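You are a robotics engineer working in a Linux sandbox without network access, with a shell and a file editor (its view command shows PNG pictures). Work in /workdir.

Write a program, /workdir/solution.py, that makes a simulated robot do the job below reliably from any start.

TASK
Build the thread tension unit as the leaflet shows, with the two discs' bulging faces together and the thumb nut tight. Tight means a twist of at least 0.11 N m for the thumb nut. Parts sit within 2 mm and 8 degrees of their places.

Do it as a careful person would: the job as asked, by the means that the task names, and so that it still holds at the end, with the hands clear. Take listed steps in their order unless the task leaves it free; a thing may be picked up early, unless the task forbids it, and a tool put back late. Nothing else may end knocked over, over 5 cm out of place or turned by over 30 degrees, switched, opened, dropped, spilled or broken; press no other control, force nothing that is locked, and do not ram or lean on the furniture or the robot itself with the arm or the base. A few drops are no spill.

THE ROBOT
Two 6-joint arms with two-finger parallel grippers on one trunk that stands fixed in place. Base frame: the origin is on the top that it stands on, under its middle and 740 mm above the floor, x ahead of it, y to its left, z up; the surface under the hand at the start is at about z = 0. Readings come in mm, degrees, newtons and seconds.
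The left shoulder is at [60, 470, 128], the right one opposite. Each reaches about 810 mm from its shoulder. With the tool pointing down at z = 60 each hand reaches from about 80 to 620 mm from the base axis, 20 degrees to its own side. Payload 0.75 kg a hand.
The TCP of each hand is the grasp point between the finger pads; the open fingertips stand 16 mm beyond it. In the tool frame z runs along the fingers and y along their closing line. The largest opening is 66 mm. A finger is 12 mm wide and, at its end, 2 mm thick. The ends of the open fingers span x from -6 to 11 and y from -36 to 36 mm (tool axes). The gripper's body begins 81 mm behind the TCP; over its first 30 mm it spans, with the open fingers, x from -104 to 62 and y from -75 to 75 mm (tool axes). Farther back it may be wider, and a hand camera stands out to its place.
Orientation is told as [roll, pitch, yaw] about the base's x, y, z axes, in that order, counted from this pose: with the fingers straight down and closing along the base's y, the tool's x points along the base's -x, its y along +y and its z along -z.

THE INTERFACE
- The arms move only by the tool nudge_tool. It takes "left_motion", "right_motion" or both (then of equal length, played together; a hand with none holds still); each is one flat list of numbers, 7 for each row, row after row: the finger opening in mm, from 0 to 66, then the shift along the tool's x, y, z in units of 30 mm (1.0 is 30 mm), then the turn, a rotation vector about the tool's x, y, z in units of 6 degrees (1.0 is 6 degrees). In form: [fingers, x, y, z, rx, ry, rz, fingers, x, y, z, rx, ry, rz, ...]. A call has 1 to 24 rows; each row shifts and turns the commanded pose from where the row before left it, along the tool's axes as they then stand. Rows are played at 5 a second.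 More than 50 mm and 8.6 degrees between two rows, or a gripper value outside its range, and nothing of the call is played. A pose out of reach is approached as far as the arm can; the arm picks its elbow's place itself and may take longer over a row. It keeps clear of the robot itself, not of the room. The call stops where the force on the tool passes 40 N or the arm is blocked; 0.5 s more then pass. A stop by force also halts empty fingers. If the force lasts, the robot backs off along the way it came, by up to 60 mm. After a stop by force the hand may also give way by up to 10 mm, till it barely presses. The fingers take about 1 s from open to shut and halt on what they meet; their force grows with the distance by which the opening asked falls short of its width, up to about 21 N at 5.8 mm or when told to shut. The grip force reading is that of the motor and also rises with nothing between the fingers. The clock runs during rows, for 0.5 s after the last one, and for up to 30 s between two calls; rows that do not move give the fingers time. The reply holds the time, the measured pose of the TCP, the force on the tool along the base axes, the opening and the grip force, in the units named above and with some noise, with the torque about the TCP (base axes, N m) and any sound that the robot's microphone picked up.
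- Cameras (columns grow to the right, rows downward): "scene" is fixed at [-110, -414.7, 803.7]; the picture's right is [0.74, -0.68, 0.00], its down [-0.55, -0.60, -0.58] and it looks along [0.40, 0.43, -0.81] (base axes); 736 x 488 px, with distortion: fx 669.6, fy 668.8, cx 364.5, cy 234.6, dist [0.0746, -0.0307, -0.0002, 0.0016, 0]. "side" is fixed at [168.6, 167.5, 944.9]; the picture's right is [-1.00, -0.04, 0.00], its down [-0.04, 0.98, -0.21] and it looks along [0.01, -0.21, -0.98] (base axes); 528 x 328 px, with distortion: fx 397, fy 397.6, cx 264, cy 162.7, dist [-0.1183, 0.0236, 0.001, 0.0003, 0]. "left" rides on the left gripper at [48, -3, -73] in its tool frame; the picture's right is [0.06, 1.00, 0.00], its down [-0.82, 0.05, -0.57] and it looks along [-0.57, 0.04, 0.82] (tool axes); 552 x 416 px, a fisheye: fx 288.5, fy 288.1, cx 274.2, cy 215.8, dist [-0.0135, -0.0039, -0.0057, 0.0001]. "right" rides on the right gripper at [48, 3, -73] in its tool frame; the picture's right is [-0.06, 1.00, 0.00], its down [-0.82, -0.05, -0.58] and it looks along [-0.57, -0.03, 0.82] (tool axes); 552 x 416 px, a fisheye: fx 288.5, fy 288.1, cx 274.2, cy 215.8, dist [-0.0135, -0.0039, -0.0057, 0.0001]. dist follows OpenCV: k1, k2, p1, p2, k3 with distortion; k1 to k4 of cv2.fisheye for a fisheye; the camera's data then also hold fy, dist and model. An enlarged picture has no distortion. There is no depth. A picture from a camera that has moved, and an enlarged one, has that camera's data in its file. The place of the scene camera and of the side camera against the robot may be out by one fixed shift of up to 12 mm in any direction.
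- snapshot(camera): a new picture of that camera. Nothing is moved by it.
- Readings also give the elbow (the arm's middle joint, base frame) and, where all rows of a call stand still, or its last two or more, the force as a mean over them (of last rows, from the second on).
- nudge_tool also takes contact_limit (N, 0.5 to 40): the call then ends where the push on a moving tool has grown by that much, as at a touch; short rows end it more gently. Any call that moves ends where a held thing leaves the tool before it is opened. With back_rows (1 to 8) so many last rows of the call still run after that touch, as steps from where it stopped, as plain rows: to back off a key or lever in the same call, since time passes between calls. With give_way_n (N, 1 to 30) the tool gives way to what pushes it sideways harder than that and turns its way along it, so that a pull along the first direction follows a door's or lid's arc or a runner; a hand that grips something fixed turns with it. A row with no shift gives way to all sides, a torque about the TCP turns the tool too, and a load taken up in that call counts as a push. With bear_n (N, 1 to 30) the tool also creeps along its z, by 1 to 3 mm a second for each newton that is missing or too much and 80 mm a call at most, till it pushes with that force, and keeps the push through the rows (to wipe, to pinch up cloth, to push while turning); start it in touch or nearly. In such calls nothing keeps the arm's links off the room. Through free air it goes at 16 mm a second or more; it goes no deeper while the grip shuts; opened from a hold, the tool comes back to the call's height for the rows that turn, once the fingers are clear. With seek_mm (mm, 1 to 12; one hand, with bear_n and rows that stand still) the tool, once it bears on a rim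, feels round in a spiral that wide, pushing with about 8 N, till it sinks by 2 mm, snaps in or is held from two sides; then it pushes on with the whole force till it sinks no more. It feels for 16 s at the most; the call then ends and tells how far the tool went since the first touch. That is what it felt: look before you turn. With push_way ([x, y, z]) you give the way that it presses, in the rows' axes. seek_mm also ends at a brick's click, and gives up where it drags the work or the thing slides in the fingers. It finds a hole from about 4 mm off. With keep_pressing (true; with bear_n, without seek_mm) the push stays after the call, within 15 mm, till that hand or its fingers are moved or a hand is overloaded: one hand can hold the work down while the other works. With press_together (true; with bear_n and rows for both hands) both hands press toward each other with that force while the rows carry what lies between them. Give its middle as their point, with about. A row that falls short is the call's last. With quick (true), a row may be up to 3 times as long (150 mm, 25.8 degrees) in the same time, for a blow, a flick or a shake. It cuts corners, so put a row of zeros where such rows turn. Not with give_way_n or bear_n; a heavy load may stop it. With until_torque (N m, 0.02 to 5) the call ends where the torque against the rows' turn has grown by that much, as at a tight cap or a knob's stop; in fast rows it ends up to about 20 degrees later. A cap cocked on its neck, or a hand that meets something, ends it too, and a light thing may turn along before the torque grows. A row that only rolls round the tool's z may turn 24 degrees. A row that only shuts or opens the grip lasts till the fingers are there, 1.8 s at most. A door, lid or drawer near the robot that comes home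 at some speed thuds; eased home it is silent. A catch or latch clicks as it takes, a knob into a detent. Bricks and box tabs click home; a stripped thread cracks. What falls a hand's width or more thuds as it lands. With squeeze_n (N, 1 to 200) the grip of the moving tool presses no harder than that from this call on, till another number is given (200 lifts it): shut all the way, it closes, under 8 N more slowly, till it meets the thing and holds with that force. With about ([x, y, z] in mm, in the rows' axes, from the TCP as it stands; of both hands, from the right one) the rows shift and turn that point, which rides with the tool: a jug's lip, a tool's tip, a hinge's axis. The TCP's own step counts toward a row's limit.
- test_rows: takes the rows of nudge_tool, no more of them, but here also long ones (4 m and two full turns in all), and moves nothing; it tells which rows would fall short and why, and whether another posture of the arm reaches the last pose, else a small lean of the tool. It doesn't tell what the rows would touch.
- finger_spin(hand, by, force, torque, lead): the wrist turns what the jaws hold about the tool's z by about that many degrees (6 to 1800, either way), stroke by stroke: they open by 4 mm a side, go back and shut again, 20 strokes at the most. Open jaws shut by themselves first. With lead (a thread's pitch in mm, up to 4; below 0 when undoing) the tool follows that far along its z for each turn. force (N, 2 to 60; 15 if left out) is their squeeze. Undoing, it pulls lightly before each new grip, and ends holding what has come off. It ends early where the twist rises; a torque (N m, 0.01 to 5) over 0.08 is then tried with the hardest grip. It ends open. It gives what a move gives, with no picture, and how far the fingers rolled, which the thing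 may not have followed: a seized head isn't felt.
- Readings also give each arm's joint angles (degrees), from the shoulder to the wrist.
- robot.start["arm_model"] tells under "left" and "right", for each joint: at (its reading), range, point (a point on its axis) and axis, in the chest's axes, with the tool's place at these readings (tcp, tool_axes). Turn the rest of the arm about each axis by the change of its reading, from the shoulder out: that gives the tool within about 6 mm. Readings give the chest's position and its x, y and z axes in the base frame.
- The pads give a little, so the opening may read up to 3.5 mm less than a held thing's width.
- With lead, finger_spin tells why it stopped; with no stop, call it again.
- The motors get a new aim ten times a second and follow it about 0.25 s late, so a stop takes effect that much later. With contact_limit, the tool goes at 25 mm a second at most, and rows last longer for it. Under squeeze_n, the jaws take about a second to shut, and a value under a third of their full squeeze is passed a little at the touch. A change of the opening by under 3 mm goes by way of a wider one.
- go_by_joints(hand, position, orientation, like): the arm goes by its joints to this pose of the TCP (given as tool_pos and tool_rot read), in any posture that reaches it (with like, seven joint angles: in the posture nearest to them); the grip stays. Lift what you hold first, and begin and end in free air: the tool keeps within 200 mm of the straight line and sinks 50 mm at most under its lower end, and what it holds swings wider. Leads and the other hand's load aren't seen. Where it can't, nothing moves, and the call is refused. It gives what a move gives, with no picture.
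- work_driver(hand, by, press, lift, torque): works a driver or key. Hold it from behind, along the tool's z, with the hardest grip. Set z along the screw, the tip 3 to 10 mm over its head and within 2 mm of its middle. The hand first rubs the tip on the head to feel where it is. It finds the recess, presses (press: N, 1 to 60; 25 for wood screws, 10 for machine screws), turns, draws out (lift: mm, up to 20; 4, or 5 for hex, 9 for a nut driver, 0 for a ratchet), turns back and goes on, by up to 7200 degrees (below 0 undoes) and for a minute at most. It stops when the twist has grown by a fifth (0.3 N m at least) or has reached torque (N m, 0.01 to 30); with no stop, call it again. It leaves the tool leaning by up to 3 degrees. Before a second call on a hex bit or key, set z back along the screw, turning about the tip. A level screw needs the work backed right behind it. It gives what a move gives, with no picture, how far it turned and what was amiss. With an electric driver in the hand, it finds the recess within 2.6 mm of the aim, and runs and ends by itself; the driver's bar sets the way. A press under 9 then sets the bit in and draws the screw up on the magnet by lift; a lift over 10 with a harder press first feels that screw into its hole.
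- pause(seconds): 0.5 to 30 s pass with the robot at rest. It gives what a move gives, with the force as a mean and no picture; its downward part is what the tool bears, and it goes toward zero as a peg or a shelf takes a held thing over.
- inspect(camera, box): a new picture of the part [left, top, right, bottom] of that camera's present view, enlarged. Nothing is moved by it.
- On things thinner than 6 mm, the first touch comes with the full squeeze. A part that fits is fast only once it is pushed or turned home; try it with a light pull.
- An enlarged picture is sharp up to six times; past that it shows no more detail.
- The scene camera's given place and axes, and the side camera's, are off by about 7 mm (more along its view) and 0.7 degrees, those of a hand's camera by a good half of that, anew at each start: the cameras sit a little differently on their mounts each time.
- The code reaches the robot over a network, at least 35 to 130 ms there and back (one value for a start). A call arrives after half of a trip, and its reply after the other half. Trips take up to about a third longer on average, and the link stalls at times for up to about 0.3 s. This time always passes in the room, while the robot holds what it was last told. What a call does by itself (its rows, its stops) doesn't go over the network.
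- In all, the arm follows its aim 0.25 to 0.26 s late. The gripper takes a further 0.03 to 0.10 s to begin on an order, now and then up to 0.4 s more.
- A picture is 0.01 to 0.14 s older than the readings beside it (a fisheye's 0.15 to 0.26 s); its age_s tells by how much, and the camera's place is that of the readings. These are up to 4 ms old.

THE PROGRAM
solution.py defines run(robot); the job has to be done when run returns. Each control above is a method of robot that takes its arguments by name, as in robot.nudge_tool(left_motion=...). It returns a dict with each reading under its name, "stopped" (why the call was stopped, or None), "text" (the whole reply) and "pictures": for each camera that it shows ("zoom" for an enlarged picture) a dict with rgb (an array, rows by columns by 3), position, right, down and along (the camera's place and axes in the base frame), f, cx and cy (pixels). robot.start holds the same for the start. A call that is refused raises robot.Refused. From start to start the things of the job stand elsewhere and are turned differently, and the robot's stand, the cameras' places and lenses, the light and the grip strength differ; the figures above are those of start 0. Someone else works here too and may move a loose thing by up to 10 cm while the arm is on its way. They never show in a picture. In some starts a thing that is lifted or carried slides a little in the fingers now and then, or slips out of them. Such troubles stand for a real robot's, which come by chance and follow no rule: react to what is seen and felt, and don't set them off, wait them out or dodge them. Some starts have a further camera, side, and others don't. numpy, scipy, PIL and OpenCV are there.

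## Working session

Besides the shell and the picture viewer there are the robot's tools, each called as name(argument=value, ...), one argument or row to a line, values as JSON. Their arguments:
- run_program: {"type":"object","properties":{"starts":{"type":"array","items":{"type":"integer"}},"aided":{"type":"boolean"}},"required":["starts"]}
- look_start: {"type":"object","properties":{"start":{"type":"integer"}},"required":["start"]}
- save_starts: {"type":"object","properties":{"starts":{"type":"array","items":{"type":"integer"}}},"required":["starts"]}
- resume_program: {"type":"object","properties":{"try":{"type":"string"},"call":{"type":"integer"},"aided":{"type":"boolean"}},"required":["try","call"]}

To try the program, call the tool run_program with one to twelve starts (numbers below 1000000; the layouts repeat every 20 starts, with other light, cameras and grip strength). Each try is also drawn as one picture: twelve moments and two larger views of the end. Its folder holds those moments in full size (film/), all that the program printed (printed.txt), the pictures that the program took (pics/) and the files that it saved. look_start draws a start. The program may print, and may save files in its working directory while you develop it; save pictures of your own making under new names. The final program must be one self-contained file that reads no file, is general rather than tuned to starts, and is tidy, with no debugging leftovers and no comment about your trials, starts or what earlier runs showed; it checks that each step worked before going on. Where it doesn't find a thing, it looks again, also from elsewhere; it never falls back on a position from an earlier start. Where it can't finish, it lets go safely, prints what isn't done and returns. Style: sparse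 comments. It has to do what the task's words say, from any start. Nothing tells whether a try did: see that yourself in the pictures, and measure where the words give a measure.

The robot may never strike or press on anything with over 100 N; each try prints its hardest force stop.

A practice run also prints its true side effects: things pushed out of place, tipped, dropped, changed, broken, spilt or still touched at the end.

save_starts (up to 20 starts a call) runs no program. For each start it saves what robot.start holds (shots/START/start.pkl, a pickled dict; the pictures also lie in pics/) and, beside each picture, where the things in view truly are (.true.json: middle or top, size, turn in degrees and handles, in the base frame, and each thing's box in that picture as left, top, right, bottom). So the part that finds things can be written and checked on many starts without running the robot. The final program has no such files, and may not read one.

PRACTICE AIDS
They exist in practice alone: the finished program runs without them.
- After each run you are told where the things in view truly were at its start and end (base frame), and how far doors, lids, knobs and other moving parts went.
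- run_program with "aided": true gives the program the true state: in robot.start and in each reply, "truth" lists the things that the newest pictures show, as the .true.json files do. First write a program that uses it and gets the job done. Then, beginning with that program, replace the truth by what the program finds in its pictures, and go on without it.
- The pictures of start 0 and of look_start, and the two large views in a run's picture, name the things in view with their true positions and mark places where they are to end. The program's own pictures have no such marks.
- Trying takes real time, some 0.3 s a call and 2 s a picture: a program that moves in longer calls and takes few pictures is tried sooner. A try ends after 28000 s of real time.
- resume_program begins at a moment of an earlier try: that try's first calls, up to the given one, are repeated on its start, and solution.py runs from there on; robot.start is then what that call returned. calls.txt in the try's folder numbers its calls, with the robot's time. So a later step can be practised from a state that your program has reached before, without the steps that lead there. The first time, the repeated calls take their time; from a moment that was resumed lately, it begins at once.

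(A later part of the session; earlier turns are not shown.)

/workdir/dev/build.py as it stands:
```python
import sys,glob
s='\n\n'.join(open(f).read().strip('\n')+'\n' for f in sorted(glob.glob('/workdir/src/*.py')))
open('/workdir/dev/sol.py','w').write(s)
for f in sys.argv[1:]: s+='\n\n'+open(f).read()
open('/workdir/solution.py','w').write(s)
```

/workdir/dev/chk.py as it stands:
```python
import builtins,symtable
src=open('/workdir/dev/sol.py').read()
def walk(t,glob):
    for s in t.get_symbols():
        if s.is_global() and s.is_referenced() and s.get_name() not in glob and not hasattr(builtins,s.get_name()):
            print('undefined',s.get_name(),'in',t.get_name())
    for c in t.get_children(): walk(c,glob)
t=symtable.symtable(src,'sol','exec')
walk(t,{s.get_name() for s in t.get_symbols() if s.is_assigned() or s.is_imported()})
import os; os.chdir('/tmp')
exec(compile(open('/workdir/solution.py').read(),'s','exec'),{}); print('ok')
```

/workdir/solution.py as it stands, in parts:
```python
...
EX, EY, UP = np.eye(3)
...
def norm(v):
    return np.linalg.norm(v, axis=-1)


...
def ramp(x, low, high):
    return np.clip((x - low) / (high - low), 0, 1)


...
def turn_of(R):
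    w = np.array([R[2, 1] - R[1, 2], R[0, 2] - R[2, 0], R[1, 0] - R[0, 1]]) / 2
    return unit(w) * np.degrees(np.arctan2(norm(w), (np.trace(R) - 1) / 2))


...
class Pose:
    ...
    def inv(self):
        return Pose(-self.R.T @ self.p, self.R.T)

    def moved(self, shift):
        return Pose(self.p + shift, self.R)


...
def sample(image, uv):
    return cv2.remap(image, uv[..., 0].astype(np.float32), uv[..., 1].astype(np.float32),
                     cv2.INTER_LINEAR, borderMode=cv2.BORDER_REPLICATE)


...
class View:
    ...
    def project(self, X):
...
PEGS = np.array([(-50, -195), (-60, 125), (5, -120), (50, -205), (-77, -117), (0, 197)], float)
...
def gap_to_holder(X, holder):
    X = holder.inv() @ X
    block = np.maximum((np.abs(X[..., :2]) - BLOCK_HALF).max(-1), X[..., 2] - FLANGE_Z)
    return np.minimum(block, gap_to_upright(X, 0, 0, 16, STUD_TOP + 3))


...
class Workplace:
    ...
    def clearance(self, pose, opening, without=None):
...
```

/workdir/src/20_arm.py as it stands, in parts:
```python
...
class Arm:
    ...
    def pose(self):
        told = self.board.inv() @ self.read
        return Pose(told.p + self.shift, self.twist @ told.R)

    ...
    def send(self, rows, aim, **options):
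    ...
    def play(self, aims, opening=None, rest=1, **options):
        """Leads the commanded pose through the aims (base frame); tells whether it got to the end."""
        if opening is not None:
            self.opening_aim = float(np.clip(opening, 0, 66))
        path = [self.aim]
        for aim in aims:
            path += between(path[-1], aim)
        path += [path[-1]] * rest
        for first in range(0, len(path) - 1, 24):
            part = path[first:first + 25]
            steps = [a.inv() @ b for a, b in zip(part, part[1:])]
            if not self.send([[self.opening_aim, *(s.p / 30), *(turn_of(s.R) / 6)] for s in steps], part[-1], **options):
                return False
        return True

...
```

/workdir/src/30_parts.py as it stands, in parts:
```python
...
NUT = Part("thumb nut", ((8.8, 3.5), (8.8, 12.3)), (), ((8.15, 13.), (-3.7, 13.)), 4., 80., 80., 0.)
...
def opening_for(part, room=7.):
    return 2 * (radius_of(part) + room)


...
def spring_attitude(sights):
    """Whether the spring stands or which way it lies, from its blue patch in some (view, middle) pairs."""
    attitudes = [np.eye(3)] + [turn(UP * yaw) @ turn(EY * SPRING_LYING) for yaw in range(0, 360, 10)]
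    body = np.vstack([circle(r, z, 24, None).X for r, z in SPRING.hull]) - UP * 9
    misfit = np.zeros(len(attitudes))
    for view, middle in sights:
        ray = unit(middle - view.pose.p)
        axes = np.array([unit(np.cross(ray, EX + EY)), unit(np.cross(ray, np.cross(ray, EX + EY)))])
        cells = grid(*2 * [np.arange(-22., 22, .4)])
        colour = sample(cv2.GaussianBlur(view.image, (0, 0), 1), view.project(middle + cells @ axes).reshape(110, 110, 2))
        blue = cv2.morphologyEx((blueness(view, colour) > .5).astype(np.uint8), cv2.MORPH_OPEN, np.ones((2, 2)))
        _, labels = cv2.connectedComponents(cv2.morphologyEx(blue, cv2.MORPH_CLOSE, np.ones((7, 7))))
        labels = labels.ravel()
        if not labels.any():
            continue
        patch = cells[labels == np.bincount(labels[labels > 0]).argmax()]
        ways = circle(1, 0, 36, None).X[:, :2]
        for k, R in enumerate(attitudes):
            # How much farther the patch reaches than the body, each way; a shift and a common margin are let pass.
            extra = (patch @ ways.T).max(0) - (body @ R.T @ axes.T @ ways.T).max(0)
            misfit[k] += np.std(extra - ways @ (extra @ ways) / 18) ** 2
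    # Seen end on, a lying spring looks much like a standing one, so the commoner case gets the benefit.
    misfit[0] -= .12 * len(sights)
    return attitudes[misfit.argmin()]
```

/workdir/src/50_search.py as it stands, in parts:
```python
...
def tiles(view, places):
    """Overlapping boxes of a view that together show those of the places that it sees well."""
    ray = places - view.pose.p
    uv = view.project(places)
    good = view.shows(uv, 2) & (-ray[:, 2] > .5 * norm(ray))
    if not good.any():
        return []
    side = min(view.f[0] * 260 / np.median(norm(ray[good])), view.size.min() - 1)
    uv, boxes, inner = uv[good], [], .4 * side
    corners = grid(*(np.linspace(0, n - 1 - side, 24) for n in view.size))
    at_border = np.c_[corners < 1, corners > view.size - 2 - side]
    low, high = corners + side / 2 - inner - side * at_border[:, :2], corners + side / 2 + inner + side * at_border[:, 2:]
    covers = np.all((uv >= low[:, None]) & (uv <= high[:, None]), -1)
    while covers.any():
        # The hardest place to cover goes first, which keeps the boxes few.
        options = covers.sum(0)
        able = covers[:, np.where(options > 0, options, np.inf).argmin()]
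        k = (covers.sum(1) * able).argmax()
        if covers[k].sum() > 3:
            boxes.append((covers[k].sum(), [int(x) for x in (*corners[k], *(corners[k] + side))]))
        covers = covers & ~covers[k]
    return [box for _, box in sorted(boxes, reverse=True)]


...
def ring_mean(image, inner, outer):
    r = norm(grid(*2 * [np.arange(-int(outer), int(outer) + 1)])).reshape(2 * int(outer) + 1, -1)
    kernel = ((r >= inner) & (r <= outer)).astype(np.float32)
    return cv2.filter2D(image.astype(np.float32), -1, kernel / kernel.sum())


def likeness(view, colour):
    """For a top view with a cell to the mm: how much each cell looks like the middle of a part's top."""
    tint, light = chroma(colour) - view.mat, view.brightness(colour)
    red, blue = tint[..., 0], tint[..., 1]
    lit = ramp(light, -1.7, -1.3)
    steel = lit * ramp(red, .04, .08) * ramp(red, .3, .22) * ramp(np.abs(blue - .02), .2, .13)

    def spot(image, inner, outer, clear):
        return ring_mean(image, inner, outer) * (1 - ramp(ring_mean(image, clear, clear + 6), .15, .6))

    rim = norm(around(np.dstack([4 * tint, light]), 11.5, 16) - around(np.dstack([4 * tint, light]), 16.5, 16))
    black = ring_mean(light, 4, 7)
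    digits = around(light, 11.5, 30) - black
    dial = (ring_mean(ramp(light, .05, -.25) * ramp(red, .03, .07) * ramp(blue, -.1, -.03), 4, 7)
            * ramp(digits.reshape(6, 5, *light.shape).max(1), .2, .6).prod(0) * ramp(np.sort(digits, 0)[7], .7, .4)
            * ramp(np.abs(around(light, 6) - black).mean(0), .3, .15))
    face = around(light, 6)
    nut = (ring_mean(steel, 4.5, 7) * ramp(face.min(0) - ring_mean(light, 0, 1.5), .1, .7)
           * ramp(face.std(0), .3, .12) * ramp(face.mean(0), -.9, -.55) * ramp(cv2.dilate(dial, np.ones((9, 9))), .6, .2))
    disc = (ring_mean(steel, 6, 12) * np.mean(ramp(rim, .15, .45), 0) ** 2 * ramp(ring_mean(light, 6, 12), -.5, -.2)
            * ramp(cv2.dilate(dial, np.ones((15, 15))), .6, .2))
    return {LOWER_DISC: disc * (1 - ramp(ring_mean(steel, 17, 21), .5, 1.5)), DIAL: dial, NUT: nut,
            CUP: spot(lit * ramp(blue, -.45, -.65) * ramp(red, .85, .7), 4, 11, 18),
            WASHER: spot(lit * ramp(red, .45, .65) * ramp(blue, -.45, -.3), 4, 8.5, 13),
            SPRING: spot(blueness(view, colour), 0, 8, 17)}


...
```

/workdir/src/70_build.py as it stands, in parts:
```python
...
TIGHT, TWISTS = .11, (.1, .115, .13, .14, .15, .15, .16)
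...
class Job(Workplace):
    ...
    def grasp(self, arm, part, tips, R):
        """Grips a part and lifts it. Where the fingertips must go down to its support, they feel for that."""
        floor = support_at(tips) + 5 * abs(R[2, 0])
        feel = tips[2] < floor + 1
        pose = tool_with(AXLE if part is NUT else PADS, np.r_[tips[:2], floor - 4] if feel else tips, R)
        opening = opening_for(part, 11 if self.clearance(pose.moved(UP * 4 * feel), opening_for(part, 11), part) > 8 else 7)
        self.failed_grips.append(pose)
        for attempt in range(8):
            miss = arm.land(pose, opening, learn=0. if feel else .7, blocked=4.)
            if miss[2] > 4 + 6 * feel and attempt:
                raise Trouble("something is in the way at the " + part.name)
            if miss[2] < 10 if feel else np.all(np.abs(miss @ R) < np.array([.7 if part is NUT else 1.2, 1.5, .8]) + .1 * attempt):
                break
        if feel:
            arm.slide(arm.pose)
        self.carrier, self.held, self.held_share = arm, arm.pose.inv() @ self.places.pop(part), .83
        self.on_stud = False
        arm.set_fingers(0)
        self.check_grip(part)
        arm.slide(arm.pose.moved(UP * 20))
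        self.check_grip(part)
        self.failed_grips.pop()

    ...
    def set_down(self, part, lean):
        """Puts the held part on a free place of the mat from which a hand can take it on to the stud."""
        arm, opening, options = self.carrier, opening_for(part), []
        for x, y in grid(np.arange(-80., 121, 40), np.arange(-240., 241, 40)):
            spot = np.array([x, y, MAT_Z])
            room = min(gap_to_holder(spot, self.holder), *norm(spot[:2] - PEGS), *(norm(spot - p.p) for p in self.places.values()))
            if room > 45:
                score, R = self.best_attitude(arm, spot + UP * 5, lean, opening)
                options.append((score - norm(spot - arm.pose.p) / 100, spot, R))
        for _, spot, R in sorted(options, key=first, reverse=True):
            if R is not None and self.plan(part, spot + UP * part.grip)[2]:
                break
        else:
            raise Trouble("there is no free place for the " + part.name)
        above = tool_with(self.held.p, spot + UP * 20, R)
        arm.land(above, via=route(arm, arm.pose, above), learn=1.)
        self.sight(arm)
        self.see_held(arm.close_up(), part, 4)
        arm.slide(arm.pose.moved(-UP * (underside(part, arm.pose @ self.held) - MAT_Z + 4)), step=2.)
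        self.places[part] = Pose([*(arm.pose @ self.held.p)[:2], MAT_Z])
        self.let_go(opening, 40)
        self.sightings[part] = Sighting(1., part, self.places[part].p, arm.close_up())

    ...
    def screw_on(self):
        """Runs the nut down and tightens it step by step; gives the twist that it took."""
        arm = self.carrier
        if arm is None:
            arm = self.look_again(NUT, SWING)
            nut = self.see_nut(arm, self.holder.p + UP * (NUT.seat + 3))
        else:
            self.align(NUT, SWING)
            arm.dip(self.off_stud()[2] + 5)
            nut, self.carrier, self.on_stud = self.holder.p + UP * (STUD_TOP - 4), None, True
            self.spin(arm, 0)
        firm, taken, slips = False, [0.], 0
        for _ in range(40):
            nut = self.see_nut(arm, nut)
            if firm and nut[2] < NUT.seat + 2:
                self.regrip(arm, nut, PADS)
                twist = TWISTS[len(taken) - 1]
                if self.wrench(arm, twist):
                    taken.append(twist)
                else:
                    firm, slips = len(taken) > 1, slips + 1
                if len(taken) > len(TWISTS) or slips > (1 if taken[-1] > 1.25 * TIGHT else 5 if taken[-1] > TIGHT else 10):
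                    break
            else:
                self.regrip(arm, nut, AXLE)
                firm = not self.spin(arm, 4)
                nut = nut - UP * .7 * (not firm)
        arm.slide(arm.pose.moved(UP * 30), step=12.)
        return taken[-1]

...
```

```bash
cd /workdir && cat dev/xj.py; cat dev/xdrop.py; ls runs | tail -30
```

```text
import pickle, time, builtins, traceback
np.set_printoptions(precision=2, suppress=True, linewidth=200)
LOG=[]; CTX={'part':'','step':''}
TRACE=open('trace.txt','w')
def say(*a): builtins.print(*a,file=TRACE); TRACE.flush()
def print(*a): builtins.print(*a); say('PRINT',*a)
NAMES={LOWER_DISC:'tension disc',UPPER_DISC:'tension disc',CUP:'spring cup',SPRING:'beehive spring',WASHER:'stop washer',DIAL:'numbered dial',NUT:'thumb nut'}
def pk(P): return (P.p.copy(),P.R.copy())
def keep(v,**kw):
    w=copy.copy(v); w.image=cv2.imencode('.png',v.image.astype(np.uint8))[1]; w.pose=pk(v.pose); v.index=len(LOG)
    LOG.append(dict(view=w.__dict__,call=JOB.robot.n,**CTX,**kw)); return v
class Spy:
    def __init__(s,robot): s.robot=robot; s.start=robot.start; s.Refused=robot.Refused; s.t=0; s.truth=robot.start.get('truth'); s.n=0
    def __getattr__(s,name):
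        def call(**kw):
            r=getattr(s.robot,name)(**kw); s.n+=1; s.t=r.get('t',s.t); s.last=r
            if r.get('truth'): s.truth=r['truth']
            if r.get('stopped'): say('    STOP',name,r['stopped'][:110])
            for l in r.get('text','').split('\n'):
                if name=='nudge_tool' and l.strip() and not l.startswith(('t:','left','right','chest','truth','stopped')) and not r.get('stopped'): say('    TEXT',l[:200])
            for k in r:
                if 'sound' in k and r[k]: say('    SOUND',r[k])
            return r
        return call
def wrap(cls,name,after=None,step=False):
    f=getattr(cls,name)
    def g(*a,**k):
        old=CTX['step']
        if step: CTX['step']=name; say('  >',name,'call',JOB.robot.n,'t %.0f'%JOB.robot.t)
        try: r=f(*a,**k)
        finally: CTX['step']=old
        if after: after(r,*a,**k)
        return r
    setattr(cls,name,g)
def true_of(name):
    T=JOB.robot.truth or []
    if isinstance(T,dict): T=T.get('things',[])
    return [(t.get('centre'),t.get('yaw'),t.get('tilt')) for t in T if name in t['name']]
def armpic(kind): return lambda v,A: keep(v,kind=kind,side=A.side,pose=pk(A.pose),read=pk(A.read),camera=pk(A.camera),op=A.opening,truth=A.robot.truth,holder=pk(JOB.holder),board=pk(A.board),t=A.robot.t)
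wrap(Arm,'picture',armpic('wide')); wrap(Arm,'close_up',armpic('near'))
wrap(Workplace,'enlarged',lambda v,J,cam,*a: keep(v,kind='tile',side=cam,truth=J.robot.truth,holder=pk(J.holder),board=pk(J.board)))
wrap(Arm,'land',lambda r,A,*a,**k: say('    land',r))
wrap(Arm,'dip',lambda r,A,d: say('    dip %.1f tips'%d,A.pose@TIPS-JOB.holder.p))
wrap(Arm,'slide',lambda r,A,p,**k: say('    slide miss',A.pose.p-p.p,'op',A.opening))
wrap(Workplace,'sight',lambda f,J,A,*a: say('    sight %.2f n%d'%(f.share,f.count),'shift',A.shift,turn_of(A.twist),'sd',f.sd))
wrap(Workplace,'sight_holder',lambda ok,J,A,*a: say('    holder',ok,J.holder.p[:2],'%.1f'%heading(J.holder.R[:,0]),'z %.2f'%A.shift[2],turn_of(A.twist)))
wrap(Workplace,'plan',lambda r,J,part,tips: CTX['step']!='set_down' and say('   plan',r[0].side,'roll %.0f lean %.0f'%(wrapped(heading(-r[1][:,0])-r[0].bearing(tips)),lean_of(Pose(R=r[1]))),r[2],'room %.0f'%J.clearance(tool_with(TIPS,tips,r[1]),opening_for(part),part)))
wrap(Workplace,'survey',lambda r,J,*a: say('   found',J.holder.p[:2],{p.name:(np.round(s.place).tolist(),round(float(s.score),2)) for p,s in J.sightings.items()}),step=True)
wrap(Workplace,'calibrate',step=True)
for n in ('hover','recognise','grasp','stand_up','align','thread','look_again','set_down','screw_on','recover','leave'): wrap(Job,n,step=True)
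wrap(Job,'is_seated',lambda r,*a: say('   seated',r),step=True)
wrap(Job,'spin',lambda r,J,A,w: say('   spin free',r,'wrist %.0f'%A.wrist))
wrap(Job,'wrench',lambda r,J,A,t: say('   wrench',t,r))
def held_truth(r,J,v,part,s):
    P=J.carrier.pose@J.held; c=J.board@middle_of(part,P); T=true_of(NAMES[part]); T=min(T,key=lambda t:norm(np.array(t[0])-c)) if T else None
    say('    held',J.held.p-TIPS,'axis',J.held.R[:2,2],'true',T,'holder',true_of('holder'),'off',J.off_stud())
wrap(Job,'see_held',held_truth)
wrap(Job,'see_nut',lambda r,J,A,n: say('   nut',r,'true',true_of('thumb nut'),'holder',true_of('holder')))
_fp=fit_part
def fit_part(view,part,guess,search,*a,**k):
    f=_fp(view,part,guess,search,*a,**k)
    if sys._getframe(1).f_code.co_name in ('find_parts','hole_share') or (sys._getframe(1).f_code.co_name=='fit_tilted' and search>1): return f
    say('    fit#%d %s %.2f'%(view.index,CTX['step'],f.share),'at',f.pose.p-JOB.holder.p,'d',f.pose.p-guess.p,'tilt %.1f'%tilt_of(f.pose.R[:,2]))
    if hasattr(view,'index'): LOG[view.index].setdefault('fits',[]).append(dict(name=part.name,guess=pk(guess),search=search,pose=pk(f.pose),share=f.share,cam=pk(view.pose))); return f
import sys
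_ff=find_fingertips
def find_fingertips(v,op):
    f=_ff(v,op); say('    tips',f.pose.p,'%.2f'%f.share); return f
_m=Job.mount
def mount(J,part):
    CTX['part']=part.name; say('==',part.name,'t',J.robot.t,'call',J.robot.n,'at',J.places.get(part,Pose()).p); return _m(J,part)
Job.mount=mount
_init=Job.__init__
def init(J,robot):
    global JOB
    JOB=J; _init(J,robot)
Job.__init__=init
_run=run
def run(robot):
    t0=time.time()
    try: _run(Spy(robot))
    except Exception: say(traceback.format_exc()); builtins.print(traceback.format_exc()[-400:])
    finally:
        pickle.dump(LOG,open('log.pkl','wb')); print('left',len(JOB.loose),'pics',len(LOG),'t %.0f'%JOB.robot.t,'real %.0f'%(time.time()-t0))
def run(robot):
    S=Spy(robot); J=Job(S); rng=np.random.default_rng(int(abs(robot.start['left_tool_pos'][0])*1000))
    try:
        J.survey(J.loose); out=[]
        for part in PARTS:
            try:
                CTX['part']=part.name
                if part not in J.places: continue
                arm,R,onward=J.plan(part,J.places[part].p+UP*part.grip)
                J.recognise(arm,J.hover(arm,part,R),part)
                if lies(J.places[part]): continue
                J.grasp(arm,part,J.places[part].p+UP*(part.grip+.6),R)
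                mode=rng.integers(3)
                if mode==0: pass
                elif mode==1: arm.move([arm.pose.moved(UP*35)])
                else: arm.move([arm.within_reach(raised(arm.pose).moved((J.holder.p-arm.pose.p)*(1,1,0)*rng.uniform(.1,.6)))])
                p0=J.board@(arm.pose@J.held.p)
                arm.play([arm.aim.moved(UP*15)],arm.opening+6); arm.play([],rest=8); J.carrier=None
                arm.picture(); T=true_of(NAMES[part]); T=min(T,key=lambda t:norm(np.array(t[0][:2])-p0[:2])) if T else None
                out.append('%s h%d: %s'%(part.name,p0[2],T and 'd%d z%d t%d'%(norm(np.array(T[0][:2])-p0[:2]),T[0][2],T[2])))
                arm.slide(raised(arm.pose),step=12.)
            except Trouble as t: out.append('%s %s'%(part.name,t)); J.recover(part)
        builtins.print('; '.join(out)); CTX['part']='after'; J.survey([DIAL])
    except Exception: builtins.print(traceback.format_exc()[-500:])
    finally: pickle.dump(LOG,open('log.pkl','wb'))
022_start33
022_start34
023_start27
024_start40
024_start47
024_start48
024_start50
024_start52
024_start54
024_start55
024_start56
024_start57
024_start58
025_start41
025_start43
025_start44
025_start45
025_start46
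025_start49
025_start51
025_start53
025_start59
025_start75
026_start53
027_start1
027_start10
027_start3
027_start4
027_start5
027_start6
```

```bash
cd /workdir && python3 - <<'E'
def sub(f,a,b):
    s=open(f).read(); assert s.count(a)==1,(f,a,s.count(a)); open(f,'w').write(s.replace(a,b))
sub('src/20_arm.py','''        for first in range(0, len(path) - 1, 24):
            part = path[first:first + 25]
            steps = [a.inv() @ b for a, b in zip(part, part[1:])]
            if not self.send([[self.opening_aim, *(s.p / 30), *(turn_of(s.R) / 6)] for s in steps], part[-1], **options):
                return False
''','''        for k in range(0, len(path) - 1, 24):
            leg = path[k:k + 25]
            steps = [a.inv() @ b for a, b in zip(leg, leg[1:])]
            rows = [[self.opening_aim, *(step.p / 30), *(turn_of(step.R) / 6)] for step in steps]
            if not self.send(rows, leg[-1], **options):
                return False
''')
sub('src/30_parts.py','''        colour = sample(cv2.GaussianBlur(view.image, (0, 0), 1), view.project(middle + cells @ axes).reshape(110, 110, 2))
''','''        uv = view.project(middle + cells @ axes).reshape(110, 110, 2)
        colour = sample(cv2.GaussianBlur(view.image, (0, 0), 1), uv)
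''')
sub('src/50_search.py','''    low, high = corners + side / 2 - inner - side * at_border[:, :2], corners + side / 2 + inner + side * at_border[:, 2:]
''','''    low = corners + side / 2 - inner - side * at_border[:, :2]
    high = corners + side / 2 + inner + side * at_border[:, 2:]
''')
sub('src/50_search.py','''    nut = (ring_mean(steel, 4.5, 7) * ramp(face.min(0) - ring_mean(light, 0, 1.5), .1, .7)
           * ramp(face.std(0), .3, .12) * ramp(face.mean(0), -.9, -.55) * ramp(cv2.dilate(dial, np.ones((9, 9))), .6, .2))
''','''    nut = (ring_mean(steel, 4.5, 7) * ramp(face.min(0) - ring_mean(light, 0, 1.5), .1, .7) * ramp(face.std(0), .3, .12)
           * ramp(face.mean(0), -.9, -.55) * ramp(cv2.dilate(dial, np.ones((9, 9))), .6, .2))
''')
sub('src/70_build.py','''        opening = opening_for(part, 11 if self.clearance(pose.moved(UP * 4 * feel), opening_for(part, 11), part) > 8 else 7)
''','''        roomy = self.clearance(pose.moved(UP * 4 * feel), opening_for(part, 11), part) > 8
        opening, allowed = opening_for(part, 11 if roomy else 7), np.array([.7 if part is NUT else 1.2, 1.5, .8])
''')
sub('src/70_build.py','''            if miss[2] < 10 if feel else np.all(np.abs(miss @ R) < np.array([.7 if part is NUT else 1.2, 1.5, .8]) + .1 * attempt):
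''','''            if miss[2] < 10 if feel else np.all(np.abs(miss @ R) < allowed + .1 * attempt):
''')
sub('src/70_build.py','''            room = min(gap_to_holder(spot, self.holder), *norm(spot[:2] - PEGS), *(norm(spot - p.p) for p in self.places.values()))
            if room > 45:
''','''            others = [norm(spot - place.p) for place in self.places.values()]
            if min(gap_to_holder(spot, self.holder), *norm(spot[:2] - PEGS), *others) > 45:
''')
sub('src/70_build.py','''                if len(taken) > len(TWISTS) or slips > (1 if taken[-1] > 1.25 * TIGHT else 5 if taken[-1] > TIGHT else 10):
''','''                patience = 1 if taken[-1] > 1.25 * TIGHT else 5 if taken[-1] > TIGHT else 10
                if len(taken) > len(TWISTS) or slips > patience:
''')
E
awk 'length > 120 {print FILENAME": "FNR": "length}' src/*.py; python3 dev/build.py && python3 dev/chk.py && cp solution.py dev/sol_028.py
```

```text
ok
```

run_program(
  starts=[100,101,102,103,104,105,106,107,108,109],
  aided=false,
)

```text
start 100: the program ran to its end; ended at 1064 s after 763 calls; force stops 0; side effects: none; picture: runs/028_start100/film.png
truly, at the start (base frame, mm): tension disc middle [170.0, -175.0, 21.0], turned -90.0 degrees; tension disc middle [160.0, 145.0, 21.0], turned -90.0 degrees; spring cup middle [225.0, -100.0, 21.0], turned -90.0 degrees; beehive spring middle [74.0, 76.0, 9.0], turned -147.0 degrees; stop washer middle [270.0, -185.0, 20.0], turned -90.0 degrees; numbered dial middle [299.0, 223.0, 18.0], turned 26.0 degrees; thumb nut middle [314.0, 161.0, 18.0], turned 36.0 degrees; tension unit leaflet middle [515.0, 20.0, 133.0], turned -90.0 degrees; tension stud holder middle [220.0, 20.0, 51.0], turned -90.0 degrees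; tension unit job board middle [245.0, 20.0, 13.0], turned -90.0 degrees
truly, at the end (base frame, mm): tension disc middle [220.0, 19.0, 48.0], turned -95.0 degrees; tension disc middle [221.0, 19.0, 51.0], turned -85.0 degrees; spring cup middle [220.0, 20.0, 57.0], turned -75.0 degrees; beehive spring middle [135.0, 84.0, 19.0], turned 43.0 degrees; stop washer middle [270.0, -185.0, 20.0], turned -90.0 degrees; numbered dial middle [299.0, 223.0, 18.0], turned 26.0 degrees; thumb nut middle [314.0, 161.0, 18.0], turned 36.0 degrees; white mailer left lid wing middle [243.0, -794.0, 2.0], turned to 0.0 degrees (shut 90.0, open 0.0); white mailer left inner wall middle [83.0, -716.0, 2.0], turned to 0.0 degrees (shut 90.0, open 0.0); white mailer left back ear middle [162.0, -782.0, 2.0], turned to 0.0 degrees (shut 90.0, open 0.0); white mailer left wall top middle [83.0, -745.0, 2.0], turned to 0.0 degrees (shut 90.0, open 0.0)
truly, parts that move: white mailer left lid wing turns from 90 (shut) to 0 (open) degrees: 0 at the start, 0 to 0 on the way, 0 at the end; white mailer left inner wall turns from 90 (shut) to 0 (open) degrees: 0 at the start, 0 to 0 on the way, 0 at the end; white mailer left back ear turns from 90 (shut) to 0 (open) degrees: 0 at the start, 0 to 0 on the way, 0 at the end; white mailer left wall top turns from 90 (shut) to 0 (open) degrees: 0 at the start, 0 to 0 on the way, 0 at the end
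Once more, as the spring is not where it was seen.
Once more, as the left arm was stopped.
Once more, as the spring could not be taken up.
Once more, as the spring could not be taken up.
Once more, as the spring could not be taken up.
Once more, as the spring could not be taken up.
Once more, as the spring could not be taken up.
Stopped, as the spring could not be taken up.
Not done: fitting the spring, fitting the stop washer, fitting the dial, fitting the thumb nut.

start 101: the program ran to its end; ended at 445 s after 259 calls; force stops 0; side effects: none; picture: runs/028_start101/film.png
truly, at the start (base frame, mm): tension disc middle [270.0, -125.0, 21.0], turned -90.0 degrees; tension disc middle [260.0, 195.0, 21.0], turned -90.0 degrees; spring cup middle [325.0, -50.0, 21.0], turned -90.0 degrees; beehive spring middle [404.0, 120.0, 20.0], turned 88.0 degrees; stop washer middle [370.0, -135.0, 20.0], turned -90.0 degrees; numbered dial middle [316.0, 190.0, 18.0], turned -23.0 degrees; thumb nut middle [469.0, -133.0, 18.0], turned 126.0 degrees; tension stud holder middle [320.0, 70.0, 51.0], turned -90.0 degrees; tension unit job board middle [345.0, 70.0, 13.0], turned -90.0 degrees; tension unit leaflet middle [617.0, 100.0, 133.0], turned -91.0 degrees
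truly, at the end (base frame, mm): tension disc middle [322.0, 77.0, 48.0], turned -79.0 degrees; tension disc middle [322.0, 77.0, 50.0], turned -111.0 degrees; spring cup middle [322.0, 76.0, 56.0], turned -67.0 degrees; stop washer middle [322.0, 77.0, 73.0], turned -69.0 degrees; numbered dial middle [322.0, 77.0, 73.0], turned -33.0 degrees; thumb nut middle [322.0, 77.0, 86.0], turned 134.0 degrees; white mailer left inner wall middle [183.0, -666.0, 2.0], turned to 0.0 degrees (shut 90.0, open 0.0); white mailer left back ear middle [262.0, -731.0, 2.0], turned to 0.0 degrees (shut 90.0, open 0.0); white mailer left lid wing middle [343.0, -744.0, 2.0], turned to 0.0 degrees (shut 90.0, open 0.0); white mailer left wall top middle [183.0, -695.0, 2.0], turned to 0.0 degrees (shut 90.0, open 0.0); white mailer left outer wall middle [183.0, -725.0, 2.0], turned to -0.0 degrees (shut 90.0, open 0.0); white mailer left front ear middle [104.0, -732.0, 2.0], turned to -0.0 degrees (shut 90.0, open 0.0); white mailer lid middle [342.0, -835.0, 2.0], turned to -0.0 degrees (shut 90.0, open 0.0); white mailer back wall middle [263.0, -835.0, 2.0], turned to -0.0 degrees (shut 90.0, open 0.0); white mailer tuck flap middle [417.0, -835.0, 2.0], turned to -0.0 degrees (shut 90.0, open 0.0)
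truly, parts that move: white mailer left inner wall turns from 90 (shut) to 0 (open) degrees: 0 at the start, 0 to 0 on the way, 0 at the end; white mailer left wall top turns from 90 (shut) to 0 (open) degrees: 0 at the start, 0 to 0 on the way, 0 at the end; white mailer left back ear turns from 90 (shut) to 0 (open) degrees: 0 at the start, 0 to 0 on the way, 0 at the end; white mailer left lid wing turns from 90 (shut) to 0 (open) degrees: 0 at the start, 0 to 0 on the way, 0 at the end; white mailer left outer wall turns from 90 (shut) to 0 (open) degrees: -0 at the start, -0 to -0 on the way, -0 at the end; white mailer lid turns from 90 (shut) to 0 (open) degrees: -0 at the start, -0 to -0 on the way, -0 at the end; white mailer back wall turns from 90 (shut) to 0 (open) degrees: -0 at the start, -0 to -0 on the way, -0 at the end; white mailer tuck flap turns from 90 (shut) to 0 (open) degrees: -0 at the start, -0 to -0 on the way, -0 at the end
The unit is built, and the thumb nut took a twist of 0.150 N m.

start 102: the program ran to its end; ended at 448 s after 260 calls; force stops 0; side effects: none; picture: runs/028_start102/film.png
truly, at the start (base frame, mm): tension disc middle [170.0, -125.0, 21.0], turned -90.0 degrees; tension disc middle [160.0, 195.0, 21.0], turned -90.0 degrees; spring cup middle [225.0, -50.0, 21.0], turned -90.0 degrees; beehive spring middle [315.0, -11.0, 20.0], turned -160.0 degrees; stop washer middle [270.0, -135.0, 20.0], turned -90.0 degrees; numbered dial middle [226.0, 349.0, 18.0], turned -76.0 degrees; thumb nut middle [286.0, 193.0, 18.0], turned -171.0 degrees; tension unit leaflet middle [512.0, 33.0, 133.0], turned -91.0 degrees; tension stud holder middle [220.0, 70.0, 51.0], turned -90.0 degrees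; tension unit job board middle [245.0, 70.0, 13.0], turned -90.0 degrees
truly, at the end (base frame, mm): tension disc middle [220.0, 72.0, 48.0], turned -94.0 degrees; tension disc middle [221.0, 71.0, 50.0], turned -83.0 degrees; spring cup middle [221.0, 71.0, 56.0], turned -84.0 degrees; beehive spring middle [221.0, 72.0, 63.0], turned -171.0 degrees; stop washer middle [220.0, 71.0, 73.0], turned -79.0 degrees; numbered dial middle [221.0, 71.0, 73.0], turned -119.0 degrees; thumb nut middle [220.0, 72.0, 86.0], turned -80.0 degrees; white mailer left lid wing middle [243.0, -744.0, 2.0], turned to 0.0 degrees (shut 90.0, open 0.0); white mailer left back ear middle [162.0, -732.0, 2.0], turned to 0.0 degrees (shut 90.0, open 0.0); white mailer left inner wall middle [83.0, -666.0, 2.0], turned to 0.0 degrees (shut 90.0, open 0.0); white mailer left wall top middle [83.0, -695.0, 2.0], turned to 0.0 degrees (shut 90.0, open 0.0); white mailer left outer wall middle [83.0, -725.0, 2.0], turned to -0.0 degrees (shut 90.0, open 0.0); white mailer tuck flap middle [317.0, -835.0, 2.0], turned to -0.0 degrees (shut 90.0, open 0.0); white mailer lid middle [242.0, -835.0, 2.0], turned to -0.0 degrees (shut 90.0, open 0.0)
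truly, parts that move: white mailer left lid wing turns from 90 (shut) to 0 (open) degrees: 0 at the start, 0 to 0 on the way, 0 at the end; white mailer left inner wall turns from 90 (shut) to 0 (open) degrees: 0 at the start, 0 to 0 on the way, 0 at the end; white mailer left wall top turns from 90 (shut) to 0 (open) degrees: 0 at the start, 0 to 0 on the way, 0 at the end; white mailer left outer wall turns from 90 (shut) to 0 (open) degrees: -0 at the start, -0 to -0 on the way, -0 at the end; white mailer tuck flap turns from 90 (shut) to 0 (open) degrees: -0 at the start, -0 to -0 on the way, -0 at the end; white mailer lid turns from 90 (shut) to 0 (open) degrees: -0 at the start, -0 to -0 on the way, -0 at the end; white mailer left back ear turns from 90 (shut) to 0 (open) degrees: 0 at the start, 0 to 0 on the way, 0 at the end
The unit is built, and the thumb nut took a twist of 0.160 N m.

start 103: the program ran to its end; ended at 500 s after 288 calls; force stops 0; side effects: none; picture: runs/028_start103/film.png
truly, at the start (base frame, mm): tension disc middle [220.0, -225.0, 21.0], turned -90.0 degrees; tension disc middle [210.0, 95.0, 21.0], turned -90.0 degrees; spring cup middle [275.0, -150.0, 21.0], turned -90.0 degrees; beehive spring middle [164.0, -23.0, 20.0], turned 127.0 degrees; stop washer middle [320.0, -235.0, 20.0], turned -90.0 degrees; numbered dial middle [355.0, -58.0, 18.0], turned -131.0 degrees; thumb nut middle [361.0, -141.0, 18.0], turned -52.0 degrees; tension stud holder middle [270.0, -30.0, 51.0], turned -90.0 degrees
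truly, at the end (base frame, mm): tension disc middle [275.0, -38.0, 48.0], turned -92.0 degrees; tension disc middle [275.0, -37.0, 50.0], turned -105.0 degrees; spring cup middle [275.0, -38.0, 56.0], turned -97.0 degrees; beehive spring middle [275.0, -37.0, 63.0], turned 105.0 degrees; stop washer middle [275.0, -37.0, 73.0], turned -85.0 degrees; numbered dial middle [275.0, -38.0, 73.0], turned -114.0 degrees; thumb nut middle [275.0, -37.0, 86.0], turned 57.0 degrees; white mailer left inner wall middle [133.0, -766.0, 2.0], turned to 0.0 degrees (shut 90.0, open 0.0)
truly, parts that move: white mailer left inner wall turns from 90 (shut) to 0 (open) degrees: 0 at the start, 0 to 0 on the way, 0 at the end
The unit is built, and the thumb nut took a twist of 0.150 N m.

start 104: the program ran to its end; ended at 485 s after 270 calls; force stops 0; side effects: none; picture: runs/028_start104/film.png
truly, at the start (base frame, mm): tension disc middle [220.0, -125.0, 21.0], turned -90.0 degrees; tension disc middle [210.0, 195.0, 21.0], turned -90.0 degrees; spring cup middle [275.0, -50.0, 21.0], turned -90.0 degrees; beehive spring middle [208.0, 87.0, 20.0], turned 156.0 degrees; stop washer middle [320.0, -135.0, 20.0], turned -90.0 degrees; numbered dial middle [280.0, 227.0, 18.0], turned 6.0 degrees; thumb nut middle [395.0, 179.0, 18.0], turned 51.0 degrees; tension stud holder middle [270.0, 70.0, 51.0], turned -90.0 degrees; tension unit job board middle [295.0, 70.0, 13.0], turned -90.0 degrees; tension unit leaflet middle [562.0, 81.0, 133.0], turned -90.0 degrees
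truly, at the end (base frame, mm): tension disc middle [270.0, 73.0, 48.0], turned -77.0 degrees; tension disc middle [270.0, 73.0, 50.0], turned -91.0 degrees; spring cup middle [270.0, 73.0, 56.0], turned -77.0 degrees; beehive spring middle [271.0, 72.0, 63.0], turned 94.0 degrees; stop washer middle [270.0, 73.0, 73.0], turned -44.0 degrees; numbered dial middle [271.0, 73.0, 73.0], turned -15.0 degrees; thumb nut middle [271.0, 73.0, 86.0], turned -173.0 degrees; white mailer left inner wall middle [133.0, -666.0, 2.0], turned to 0.0 degrees (shut 90.0, open 0.0); white mailer left lid wing middle [293.0, -744.0, 2.0], turned to 0.0 degrees (shut 90.0, open 0.0); white mailer left back ear middle [212.0, -731.0, 2.0], turned to 0.0 degrees (shut 90.0, open 0.0); white mailer left wall top middle [133.0, -695.0, 2.0], turned to 0.0 degrees (shut 90.0, open 0.0); white mailer left outer wall middle [133.0, -725.0, 2.0], turned to -0.0 degrees (shut 90.0, open 0.0); white mailer lid middle [292.0, -835.0, 2.0], turned to -0.0 degrees (shut 90.0, open 0.0); white mailer tuck flap middle [367.0, -835.0, 2.0], turned to -0.0 degrees (shut 90.0, open 0.0)
truly, parts that move: white mailer left inner wall turns from 90 (shut) to 0 (open) degrees: 0 at the start, 0 to 0 on the way, 0 at the end; white mailer left lid wing turns from 90 (shut) to 0 (open) degrees: 0 at the start, 0 to 0 on the way, 0 at the end; white mailer left back ear turns from 90 (shut) to 0 (open) degrees: 0 at the start, 0 to 0 on the way, 0 at the end; white mailer left wall top turns from 90 (shut) to 0 (open) degrees: 0 at the start, 0 to 0 on the way, 0 at the end; white mailer left outer wall turns from 90 (shut) to 0 (open) degrees: -0 at the start, -0 to -0 on the way, -0 at the end; white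 mailer lid turns from 90 (shut) to 0 (open) degrees: -0 at the start, -0 to -0 on the way, -0 at the end; white mailer tuck flap turns from 90 (shut) to 0 (open) degrees: -0 at the start, -0 to -0 on the way, -0 at the end
The unit is built, and the thumb nut took a twist of 0.150 N m.

start 105: the program ran to its end; ended at 380 s after 269 calls; force stops 0; side effects: none; picture: runs/028_start105/film.png
truly, at the start (base frame, mm): tension disc middle [220.0, -175.0, 21.0], turned -90.0 degrees; tension disc middle [210.0, 145.0, 21.0], turned -90.0 degrees; spring cup middle [275.0, -100.0, 21.0], turned -90.0 degrees; beehive spring middle [368.0, 8.0, 20.0], turned -154.0 degrees; stop washer middle [320.0, -185.0, 20.0], turned -90.0 degrees; numbered dial middle [403.0, 111.0, 18.0], turned 1.0 degrees; thumb nut middle [221.0, 216.0, 18.0], turned -156.0 degrees; tension stud holder middle [270.0, 20.0, 51.0], turned -90.0 degrees; tension unit job board middle [295.0, 20.0, 13.0], turned -90.0 degrees; tension unit leaflet middle [571.0, 18.0, 133.0], turned -90.0 degrees
truly, at the end (base frame, mm): tension disc middle [270.0, 20.0, 48.0], turned -80.0 degrees; tension disc middle [270.0, 19.0, 51.0], turned -98.0 degrees; spring cup middle [270.0, 20.0, 57.0], turned -82.0 degrees; beehive spring middle [187.0, 110.0, 18.0], turned -160.0 degrees; stop washer middle [320.0, -185.0, 20.0], turned -90.0 degrees; numbered dial middle [403.0, 111.0, 18.0], turned 1.0 degrees; thumb nut middle [221.0, 216.0, 18.0], turned -156.0 degrees; tension stud holder middle [270.0, 20.0, 51.0], turned -90.0 degrees; tension unit job board middle [295.0, 20.0, 13.0], turned -90.0 degrees; tension unit leaflet middle [571.0, 18.0, 133.0],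 turned -90.0 degrees; white mailer left inner wall middle [133.0, -716.0, 2.0], turned to 0.0 degrees (shut 90.0, open 0.0); white mailer left lid wing middle [293.0, -794.0, 2.0], turned to 0.0 degrees (shut 90.0, open 0.0); white mailer left back ear middle [212.0, -782.0, 2.0], turned to 0.0 degrees (shut 90.0, open 0.0); white mailer left wall top middle [133.0, -745.0, 2.0], turned to 0.0 degrees (shut 90.0, open 0.0)
truly, parts that move: white mailer left inner wall turns from 90 (shut) to 0 (open) degrees: 0 at the start, 0 to 0 on the way, 0 at the end; white mailer left lid wing turns from 90 (shut) to 0 (open) degrees: 0 at the start, 0 to 0 on the way, 0 at the end; white mailer left outer wall turns from 90 (shut) to 0 (open) degrees: -0 at the start, -0 to -0 on the way, -0 at the end; white mailer left back ear turns from 90 (shut) to 0 (open) degrees: 0 at the start, 0 to 0 on the way, 0 at the end; white mailer left wall top turns from 90 (shut) to 0 (open) degrees: 0 at the start, 0 to 0 on the way, 0 at the end
Once more, as the right arm was stopped.
Once more, as the spring could not be taken up.
Once more, as the left arm was stopped.
Once more, as a pose is out of reach.
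Once more, as a pose is out of reach.
Once more, as a pose is out of reach.
Once more, as a pose is out of reach.
Stopped, as a pose is out of reach.
Stopped, as a pose is out of reach.
Not done: fitting the spring, fitting the stop washer, fitting the dial, fitting the thumb nut.

start 106: the program ran to its end; ended at 492 s after 273 calls; force stops 0; side effects: none; picture: runs/028_start106/film.png
truly, at the start (base frame, mm): tension disc middle [170.0, -175.0, 21.0], turned -90.0 degrees; tension disc middle [160.0, 145.0, 21.0], turned -90.0 degrees; spring cup middle [225.0, -100.0, 21.0], turned -90.0 degrees; beehive spring middle [255.0, 284.0, 20.0], turned -128.0 degrees; stop washer middle [270.0, -185.0, 20.0], turned -90.0 degrees; numbered dial middle [290.0, 182.0, 18.0], turned 135.0 degrees; thumb nut middle [177.0, 239.0, 18.0], turned -104.0 degrees; tension unit leaflet middle [515.0, 20.0, 133.0], turned -90.0 degrees; tension stud holder middle [220.0, 20.0, 51.0], turned -90.0 degrees; tension unit job board middle [245.0, 20.0, 13.0], turned -90.0 degrees
truly, at the end (base frame, mm): tension disc middle [221.0, 23.0, 48.0], turned -78.0 degrees; tension disc middle [221.0, 22.0, 50.0], turned -81.0 degrees; spring cup middle [221.0, 23.0, 56.0], turned -81.0 degrees; beehive spring middle [221.0, 21.0, 63.0], turned -151.0 degrees; stop washer middle [221.0, 23.0, 73.0], turned -69.0 degrees; numbered dial middle [221.0, 21.0, 73.0], turned 105.0 degrees; thumb nut middle [221.0, 22.0, 86.0], turned -2.0 degrees; white mailer left lid wing middle [243.0, -794.0, 2.0], turned to 0.0 degrees (shut 90.0, open 0.0); white mailer left inner wall middle [83.0, -716.0, 2.0], turned to 0.0 degrees (shut 90.0, open 0.0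); white mailer left back ear middle [162.0, -782.0, 2.0], turned to 0.0 degrees (shut 90.0, open 0.0); white mailer left wall top middle [83.0, -745.0, 2.0], turned to 0.0 degrees (shut 90.0, open 0.0)
truly, parts that move: white mailer left lid wing turns from 90 (shut) to 0 (open) degrees: 0 at the start, 0 to 0 on the way, 0 at the end; white mailer left inner wall turns from 90 (shut) to 0 (open) degrees: 0 at the start, 0 to 0 on the way, 0 at the end; white mailer left back ear turns from 90 (shut) to 0 (open) degrees: 0 at the start, 0 to 0 on the way, 0 at the end; white mailer left outer wall turns from 90 (shut) to 0 (open) degrees: -0 at the start, -0 to -0 on the way, -0 at the end; white mailer left wall top turns from 90 (shut) to 0 (open) degrees: 0 at the start, 0 to 0 on the way, 0 at the end
The unit is built, and the thumb nut took a twist of 0.140 N m.

start 107: the program ran to its end; ended at 561 s after 331 calls; force stops 0; side effects: none; picture: runs/028_start107/film.png
truly, at the start (base frame, mm): tension disc middle [270.0, -125.0, 21.0], turned -90.0 degrees; tension disc middle [260.0, 195.0, 21.0], turned -90.0 degrees; spring cup middle [325.0, -50.0, 21.0], turned -90.0 degrees; beehive spring middle [162.0, 229.0, 7.0], turned 100.0 degrees; stop washer middle [370.0, -135.0, 20.0], turned -90.0 degrees; numbered dial middle [430.0, -24.0, 18.0], turned -92.0 degrees; thumb nut middle [145.0, 0.0, 7.0], turned 63.0 degrees; tension stud holder middle [320.0, 70.0, 51.0], turned -90.0 degrees; tension unit job board middle [345.0, 70.0, 13.0], turned -90.0 degrees; tension unit leaflet middle [619.0, 59.0, 133.0], turned -89.0 degrees
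truly, at the end (base frame, mm): tension disc middle [324.0, 75.0, 48.0], turned -77.0 degrees; tension disc middle [324.0, 75.0, 50.0], turned -81.0 degrees; spring cup middle [324.0, 75.0, 56.0], turned -79.0 degrees; beehive spring middle [323.0, 75.0, 63.0], turned -155.0 degrees; stop washer middle [323.0, 75.0, 73.0], turned -68.0 degrees; numbered dial middle [324.0, 75.0, 73.0], turned -71.0 degrees; thumb nut middle [323.0, 75.0, 86.0], turned -147.0 degrees; white mailer left inner wall middle [183.0, -666.0, 2.0], turned to 0.0 degrees (shut 90.0, open 0.0); white mailer left wall top middle [183.0, -695.0, 2.0], turned to 0.0 degrees (shut 90.0, open 0.0); white mailer left back ear middle [262.0, -732.0, 2.0], turned to 0.0 degrees (shut 90.0, open 0.0); white mailer left lid wing middle [343.0, -744.0, 2.0], turned to 0.0 degrees (shut 90.0, open 0.0); white mailer left outer wall middle [183.0, -725.0, 2.0], turned to -0.0 degrees (shut 90.0, open 0.0); white mailer left front ear middle [103.0, -732.0, 2.0], turned to -0.0 degrees (shut 90.0, open 0.0); white mailer lid middle [342.0, -835.0, 2.0], turned to -0.0 degrees (shut 90.0, open 0.0); white mailer back wall middle [263.0, -835.0, 2.0], turned to -0.0 degrees (shut 90.0, open 0.0); white mailer tuck flap middle [417.0, -835.0, 2.0], turned to -0.0 degrees (shut 90.0, open 0.0)
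truly, parts that move: white mailer left inner wall turns from 90 (shut) to 0 (open) degrees: 0 at the start, 0 to 0 on the way, 0 at the end; white mailer left wall top turns from 90 (shut) to 0 (open) degrees: 0 at the start, 0 to 0 on the way, 0 at the end; white mailer left back ear turns from 90 (shut) to 0 (open) degrees: 0 at the start, 0 to 0 on the way, 0 at the end; white mailer left lid wing turns from 90 (shut) to 0 (open) degrees: 0 at the start, 0 to 0 on the way, 0 at the end; white mailer left outer wall turns from 90 (shut) to 0 (open) degrees: -0 at the start, -0 to -0 on the way, -0 at the end; white mailer left front ear turns from 90 (shut) to 0 (open) degrees: -0 at the start, -0 to -0 on the way, -0 at the end; white mailer lid turns from 90 (shut) to 0 (open) degrees: -0 at the start, -0 to -0 on the way, -0 at the end; white mailer back wall turns from 90 (shut) to 0 (open) degrees: -0 at the start, -0 to -0 on the way, -0 at the end
The unit is built, and the thumb nut took a twist of 0.160 N m.

start 108: the program ran to its end; ended at 494 s after 273 calls; force stops 0; side effects: none; picture: runs/028_start108/film.png
truly, at the start (base frame, mm): tension disc middle [220.0, -175.0, 21.0], turned -90.0 degrees; tension disc middle [210.0, 145.0, 21.0], turned -90.0 degrees; spring cup middle [275.0, -100.0, 21.0], turned -90.0 degrees; beehive spring middle [404.0, 21.0, 20.0], turned -32.0 degrees; stop washer middle [320.0, -185.0, 20.0], turned -90.0 degrees; numbered dial middle [220.0, 221.0, 18.0], turned -103.0 degrees; thumb nut middle [146.0, 150.0, 18.0], turned -128.0 degrees; tension stud holder middle [270.0, 20.0, 51.0], turned -90.0 degrees; tension unit job board middle [295.0, 20.0, 13.0], turned -90.0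 degrees; tension unit leaflet middle [562.0, 37.0, 133.0], turned -90.0 degrees
truly, at the end (base frame, mm): tension disc middle [273.0, 23.0, 48.0], turned -75.0 degrees; tension disc middle [273.0, 24.0, 50.0], turned -72.0 degrees; spring cup middle [273.0, 24.0, 56.0], turned -79.0 degrees; stop washer middle [274.0, 24.0, 73.0], turned -67.0 degrees; numbered dial middle [273.0, 24.0, 73.0], turned -110.0 degrees; thumb nut middle [273.0, 24.0, 86.0], turned -18.0 degrees; white mailer left inner wall middle [133.0, -716.0, 2.0], turned to 0.0 degrees (shut 90.0, open 0.0); white mailer left lid wing middle [293.0, -794.0, 2.0], turned to 0.0 degrees (shut 90.0, open 0.0); white mailer left back ear middle [212.0, -782.0, 2.0], turned to 0.0 degrees (shut 90.0, open 0.0); white mailer left wall top middle [133.0, -745.0, 2.0], turned to 0.0 degrees (shut 90.0, open 0.0); white mailer left outer wall middle [133.0, -775.0, 2.0], turned to -0.0 degrees (shut 90.0, open 0.0)
truly, parts that move: white mailer left inner wall turns from 90 (shut) to 0 (open) degrees: 0 at the start, 0 to 0 on the way, 0 at the end; white mailer left lid wing turns from 90 (shut) to 0 (open) degrees: 0 at the start, 0 to 0 on the way, 0 at the end; white mailer left back ear turns from 90 (shut) to 0 (open) degrees: 0 at the start, 0 to 0 on the way, 0 at the end; white mailer left wall top turns from 90 (shut) to 0 (open) degrees: 0 at the start, 0 to 0 on the way, 0 at the end; white mailer left outer wall turns from 90 (shut) to 0 (open) degrees: -0 at the start, -0 to -0 on the way, -0 at the end
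The unit is built, and the thumb nut took a twist of 0.160 N m.

start 109: the program ran to its end; ended at 505 s after 283 calls; force stops 0; side effects: none; picture: runs/028_start109/film.png
truly, at the start (base frame, mm): tension disc middle [170.0, -125.0, 21.0], turned -90.0 degrees; tension disc middle [160.0, 195.0, 21.0], turned -90.0 degrees; spring cup middle [225.0, -50.0, 21.0], turned -90.0 degrees; beehive spring middle [80.0, 185.0, 9.0], turned 110.0 degrees; stop washer middle [270.0, -135.0, 20.0], turned -90.0 degrees; numbered dial middle [104.0, 230.0, 18.0], turned 126.0 degrees; thumb nut middle [286.0, -29.0, 18.0], turned -19.0 degrees; tension unit leaflet middle [509.0, 99.0, 133.0], turned -90.0 degrees; tension stud holder middle [220.0, 70.0, 51.0], turned -90.0 degrees; tension unit job board middle [245.0, 70.0, 13.0], turned -90.0 degrees
truly, at the end (base frame, mm): tension disc middle [220.0, 70.0, 48.0], turned -93.0 degrees; tension disc middle [220.0, 70.0, 50.0], turned -84.0 degrees; spring cup middle [220.0, 71.0, 56.0], turned -85.0 degrees; beehive spring middle [220.0, 70.0, 63.0], turned 39.0 degrees; stop washer middle [220.0, 71.0, 73.0], turned -78.0 degrees; numbered dial middle [220.0, 71.0, 73.0], turned 129.0 degrees; thumb nut middle [220.0, 71.0, 86.0], turned 77.0 degrees; white mailer left lid wing middle [243.0, -744.0, 2.0], turned to 0.0 degrees (shut 90.0, open 0.0); white mailer left back ear middle [162.0, -732.0, 2.0], turned to 0.0 degrees (shut 90.0, open 0.0); white mailer left inner wall middle [83.0, -666.0, 2.0], turned to 0.0 degrees (shut 90.0, open 0.0); white mailer left wall top middle [83.0, -695.0, 2.0], turned to 0.0 degrees (shut 90.0, open 0.0); white mailer left outer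 wall middle [83.0, -725.0, 2.0], turned to -0.0 degrees (shut 90.0, open 0.0); tension unit leaflet middle [509.0, 99.0, 133.0], turned -90.0 degrees; white mailer tuck flap middle [317.0, -835.0, 2.0], turned to -0.0 degrees (shut 90.0, open 0.0); white mailer lid middle [242.0, -835.0, 2.0], turned to -0.0 degrees (shut 90.0, open 0.0)
truly, parts that move: white mailer left lid wing turns from 90 (shut) to 0 (open) degrees: 0 at the start, 0 to 0 on the way, 0 at the end; white mailer left back ear turns from 90 (shut) to 0 (open) degrees: 0 at the start, 0 to 0 on the way, 0 at the end; white mailer left inner wall turns from 90 (shut) to 0 (open) degrees: 0 at the start, 0 to 0 on the way, 0 at the end; white mailer left wall top turns from 90 (shut) to 0 (open) degrees: 0 at the start, 0 to 0 on the way, 0 at the end; white mailer left outer wall turns from 90 (shut) to 0 (open) degrees: -0 at the start, -0 to -0 on the way, -0 at the end; white mailer tuck flap turns from 90 (shut) to 0 (open) degrees: -0 at the start, -0 to -0 on the way, -0 at the end; white mailer lid turns from 90 (shut) to 0 (open) degrees: -0 at the start, -0 to -0 on the way, -0 at the end
The unit is built, and the thumb nut took a twist of 0.160 N m.
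```

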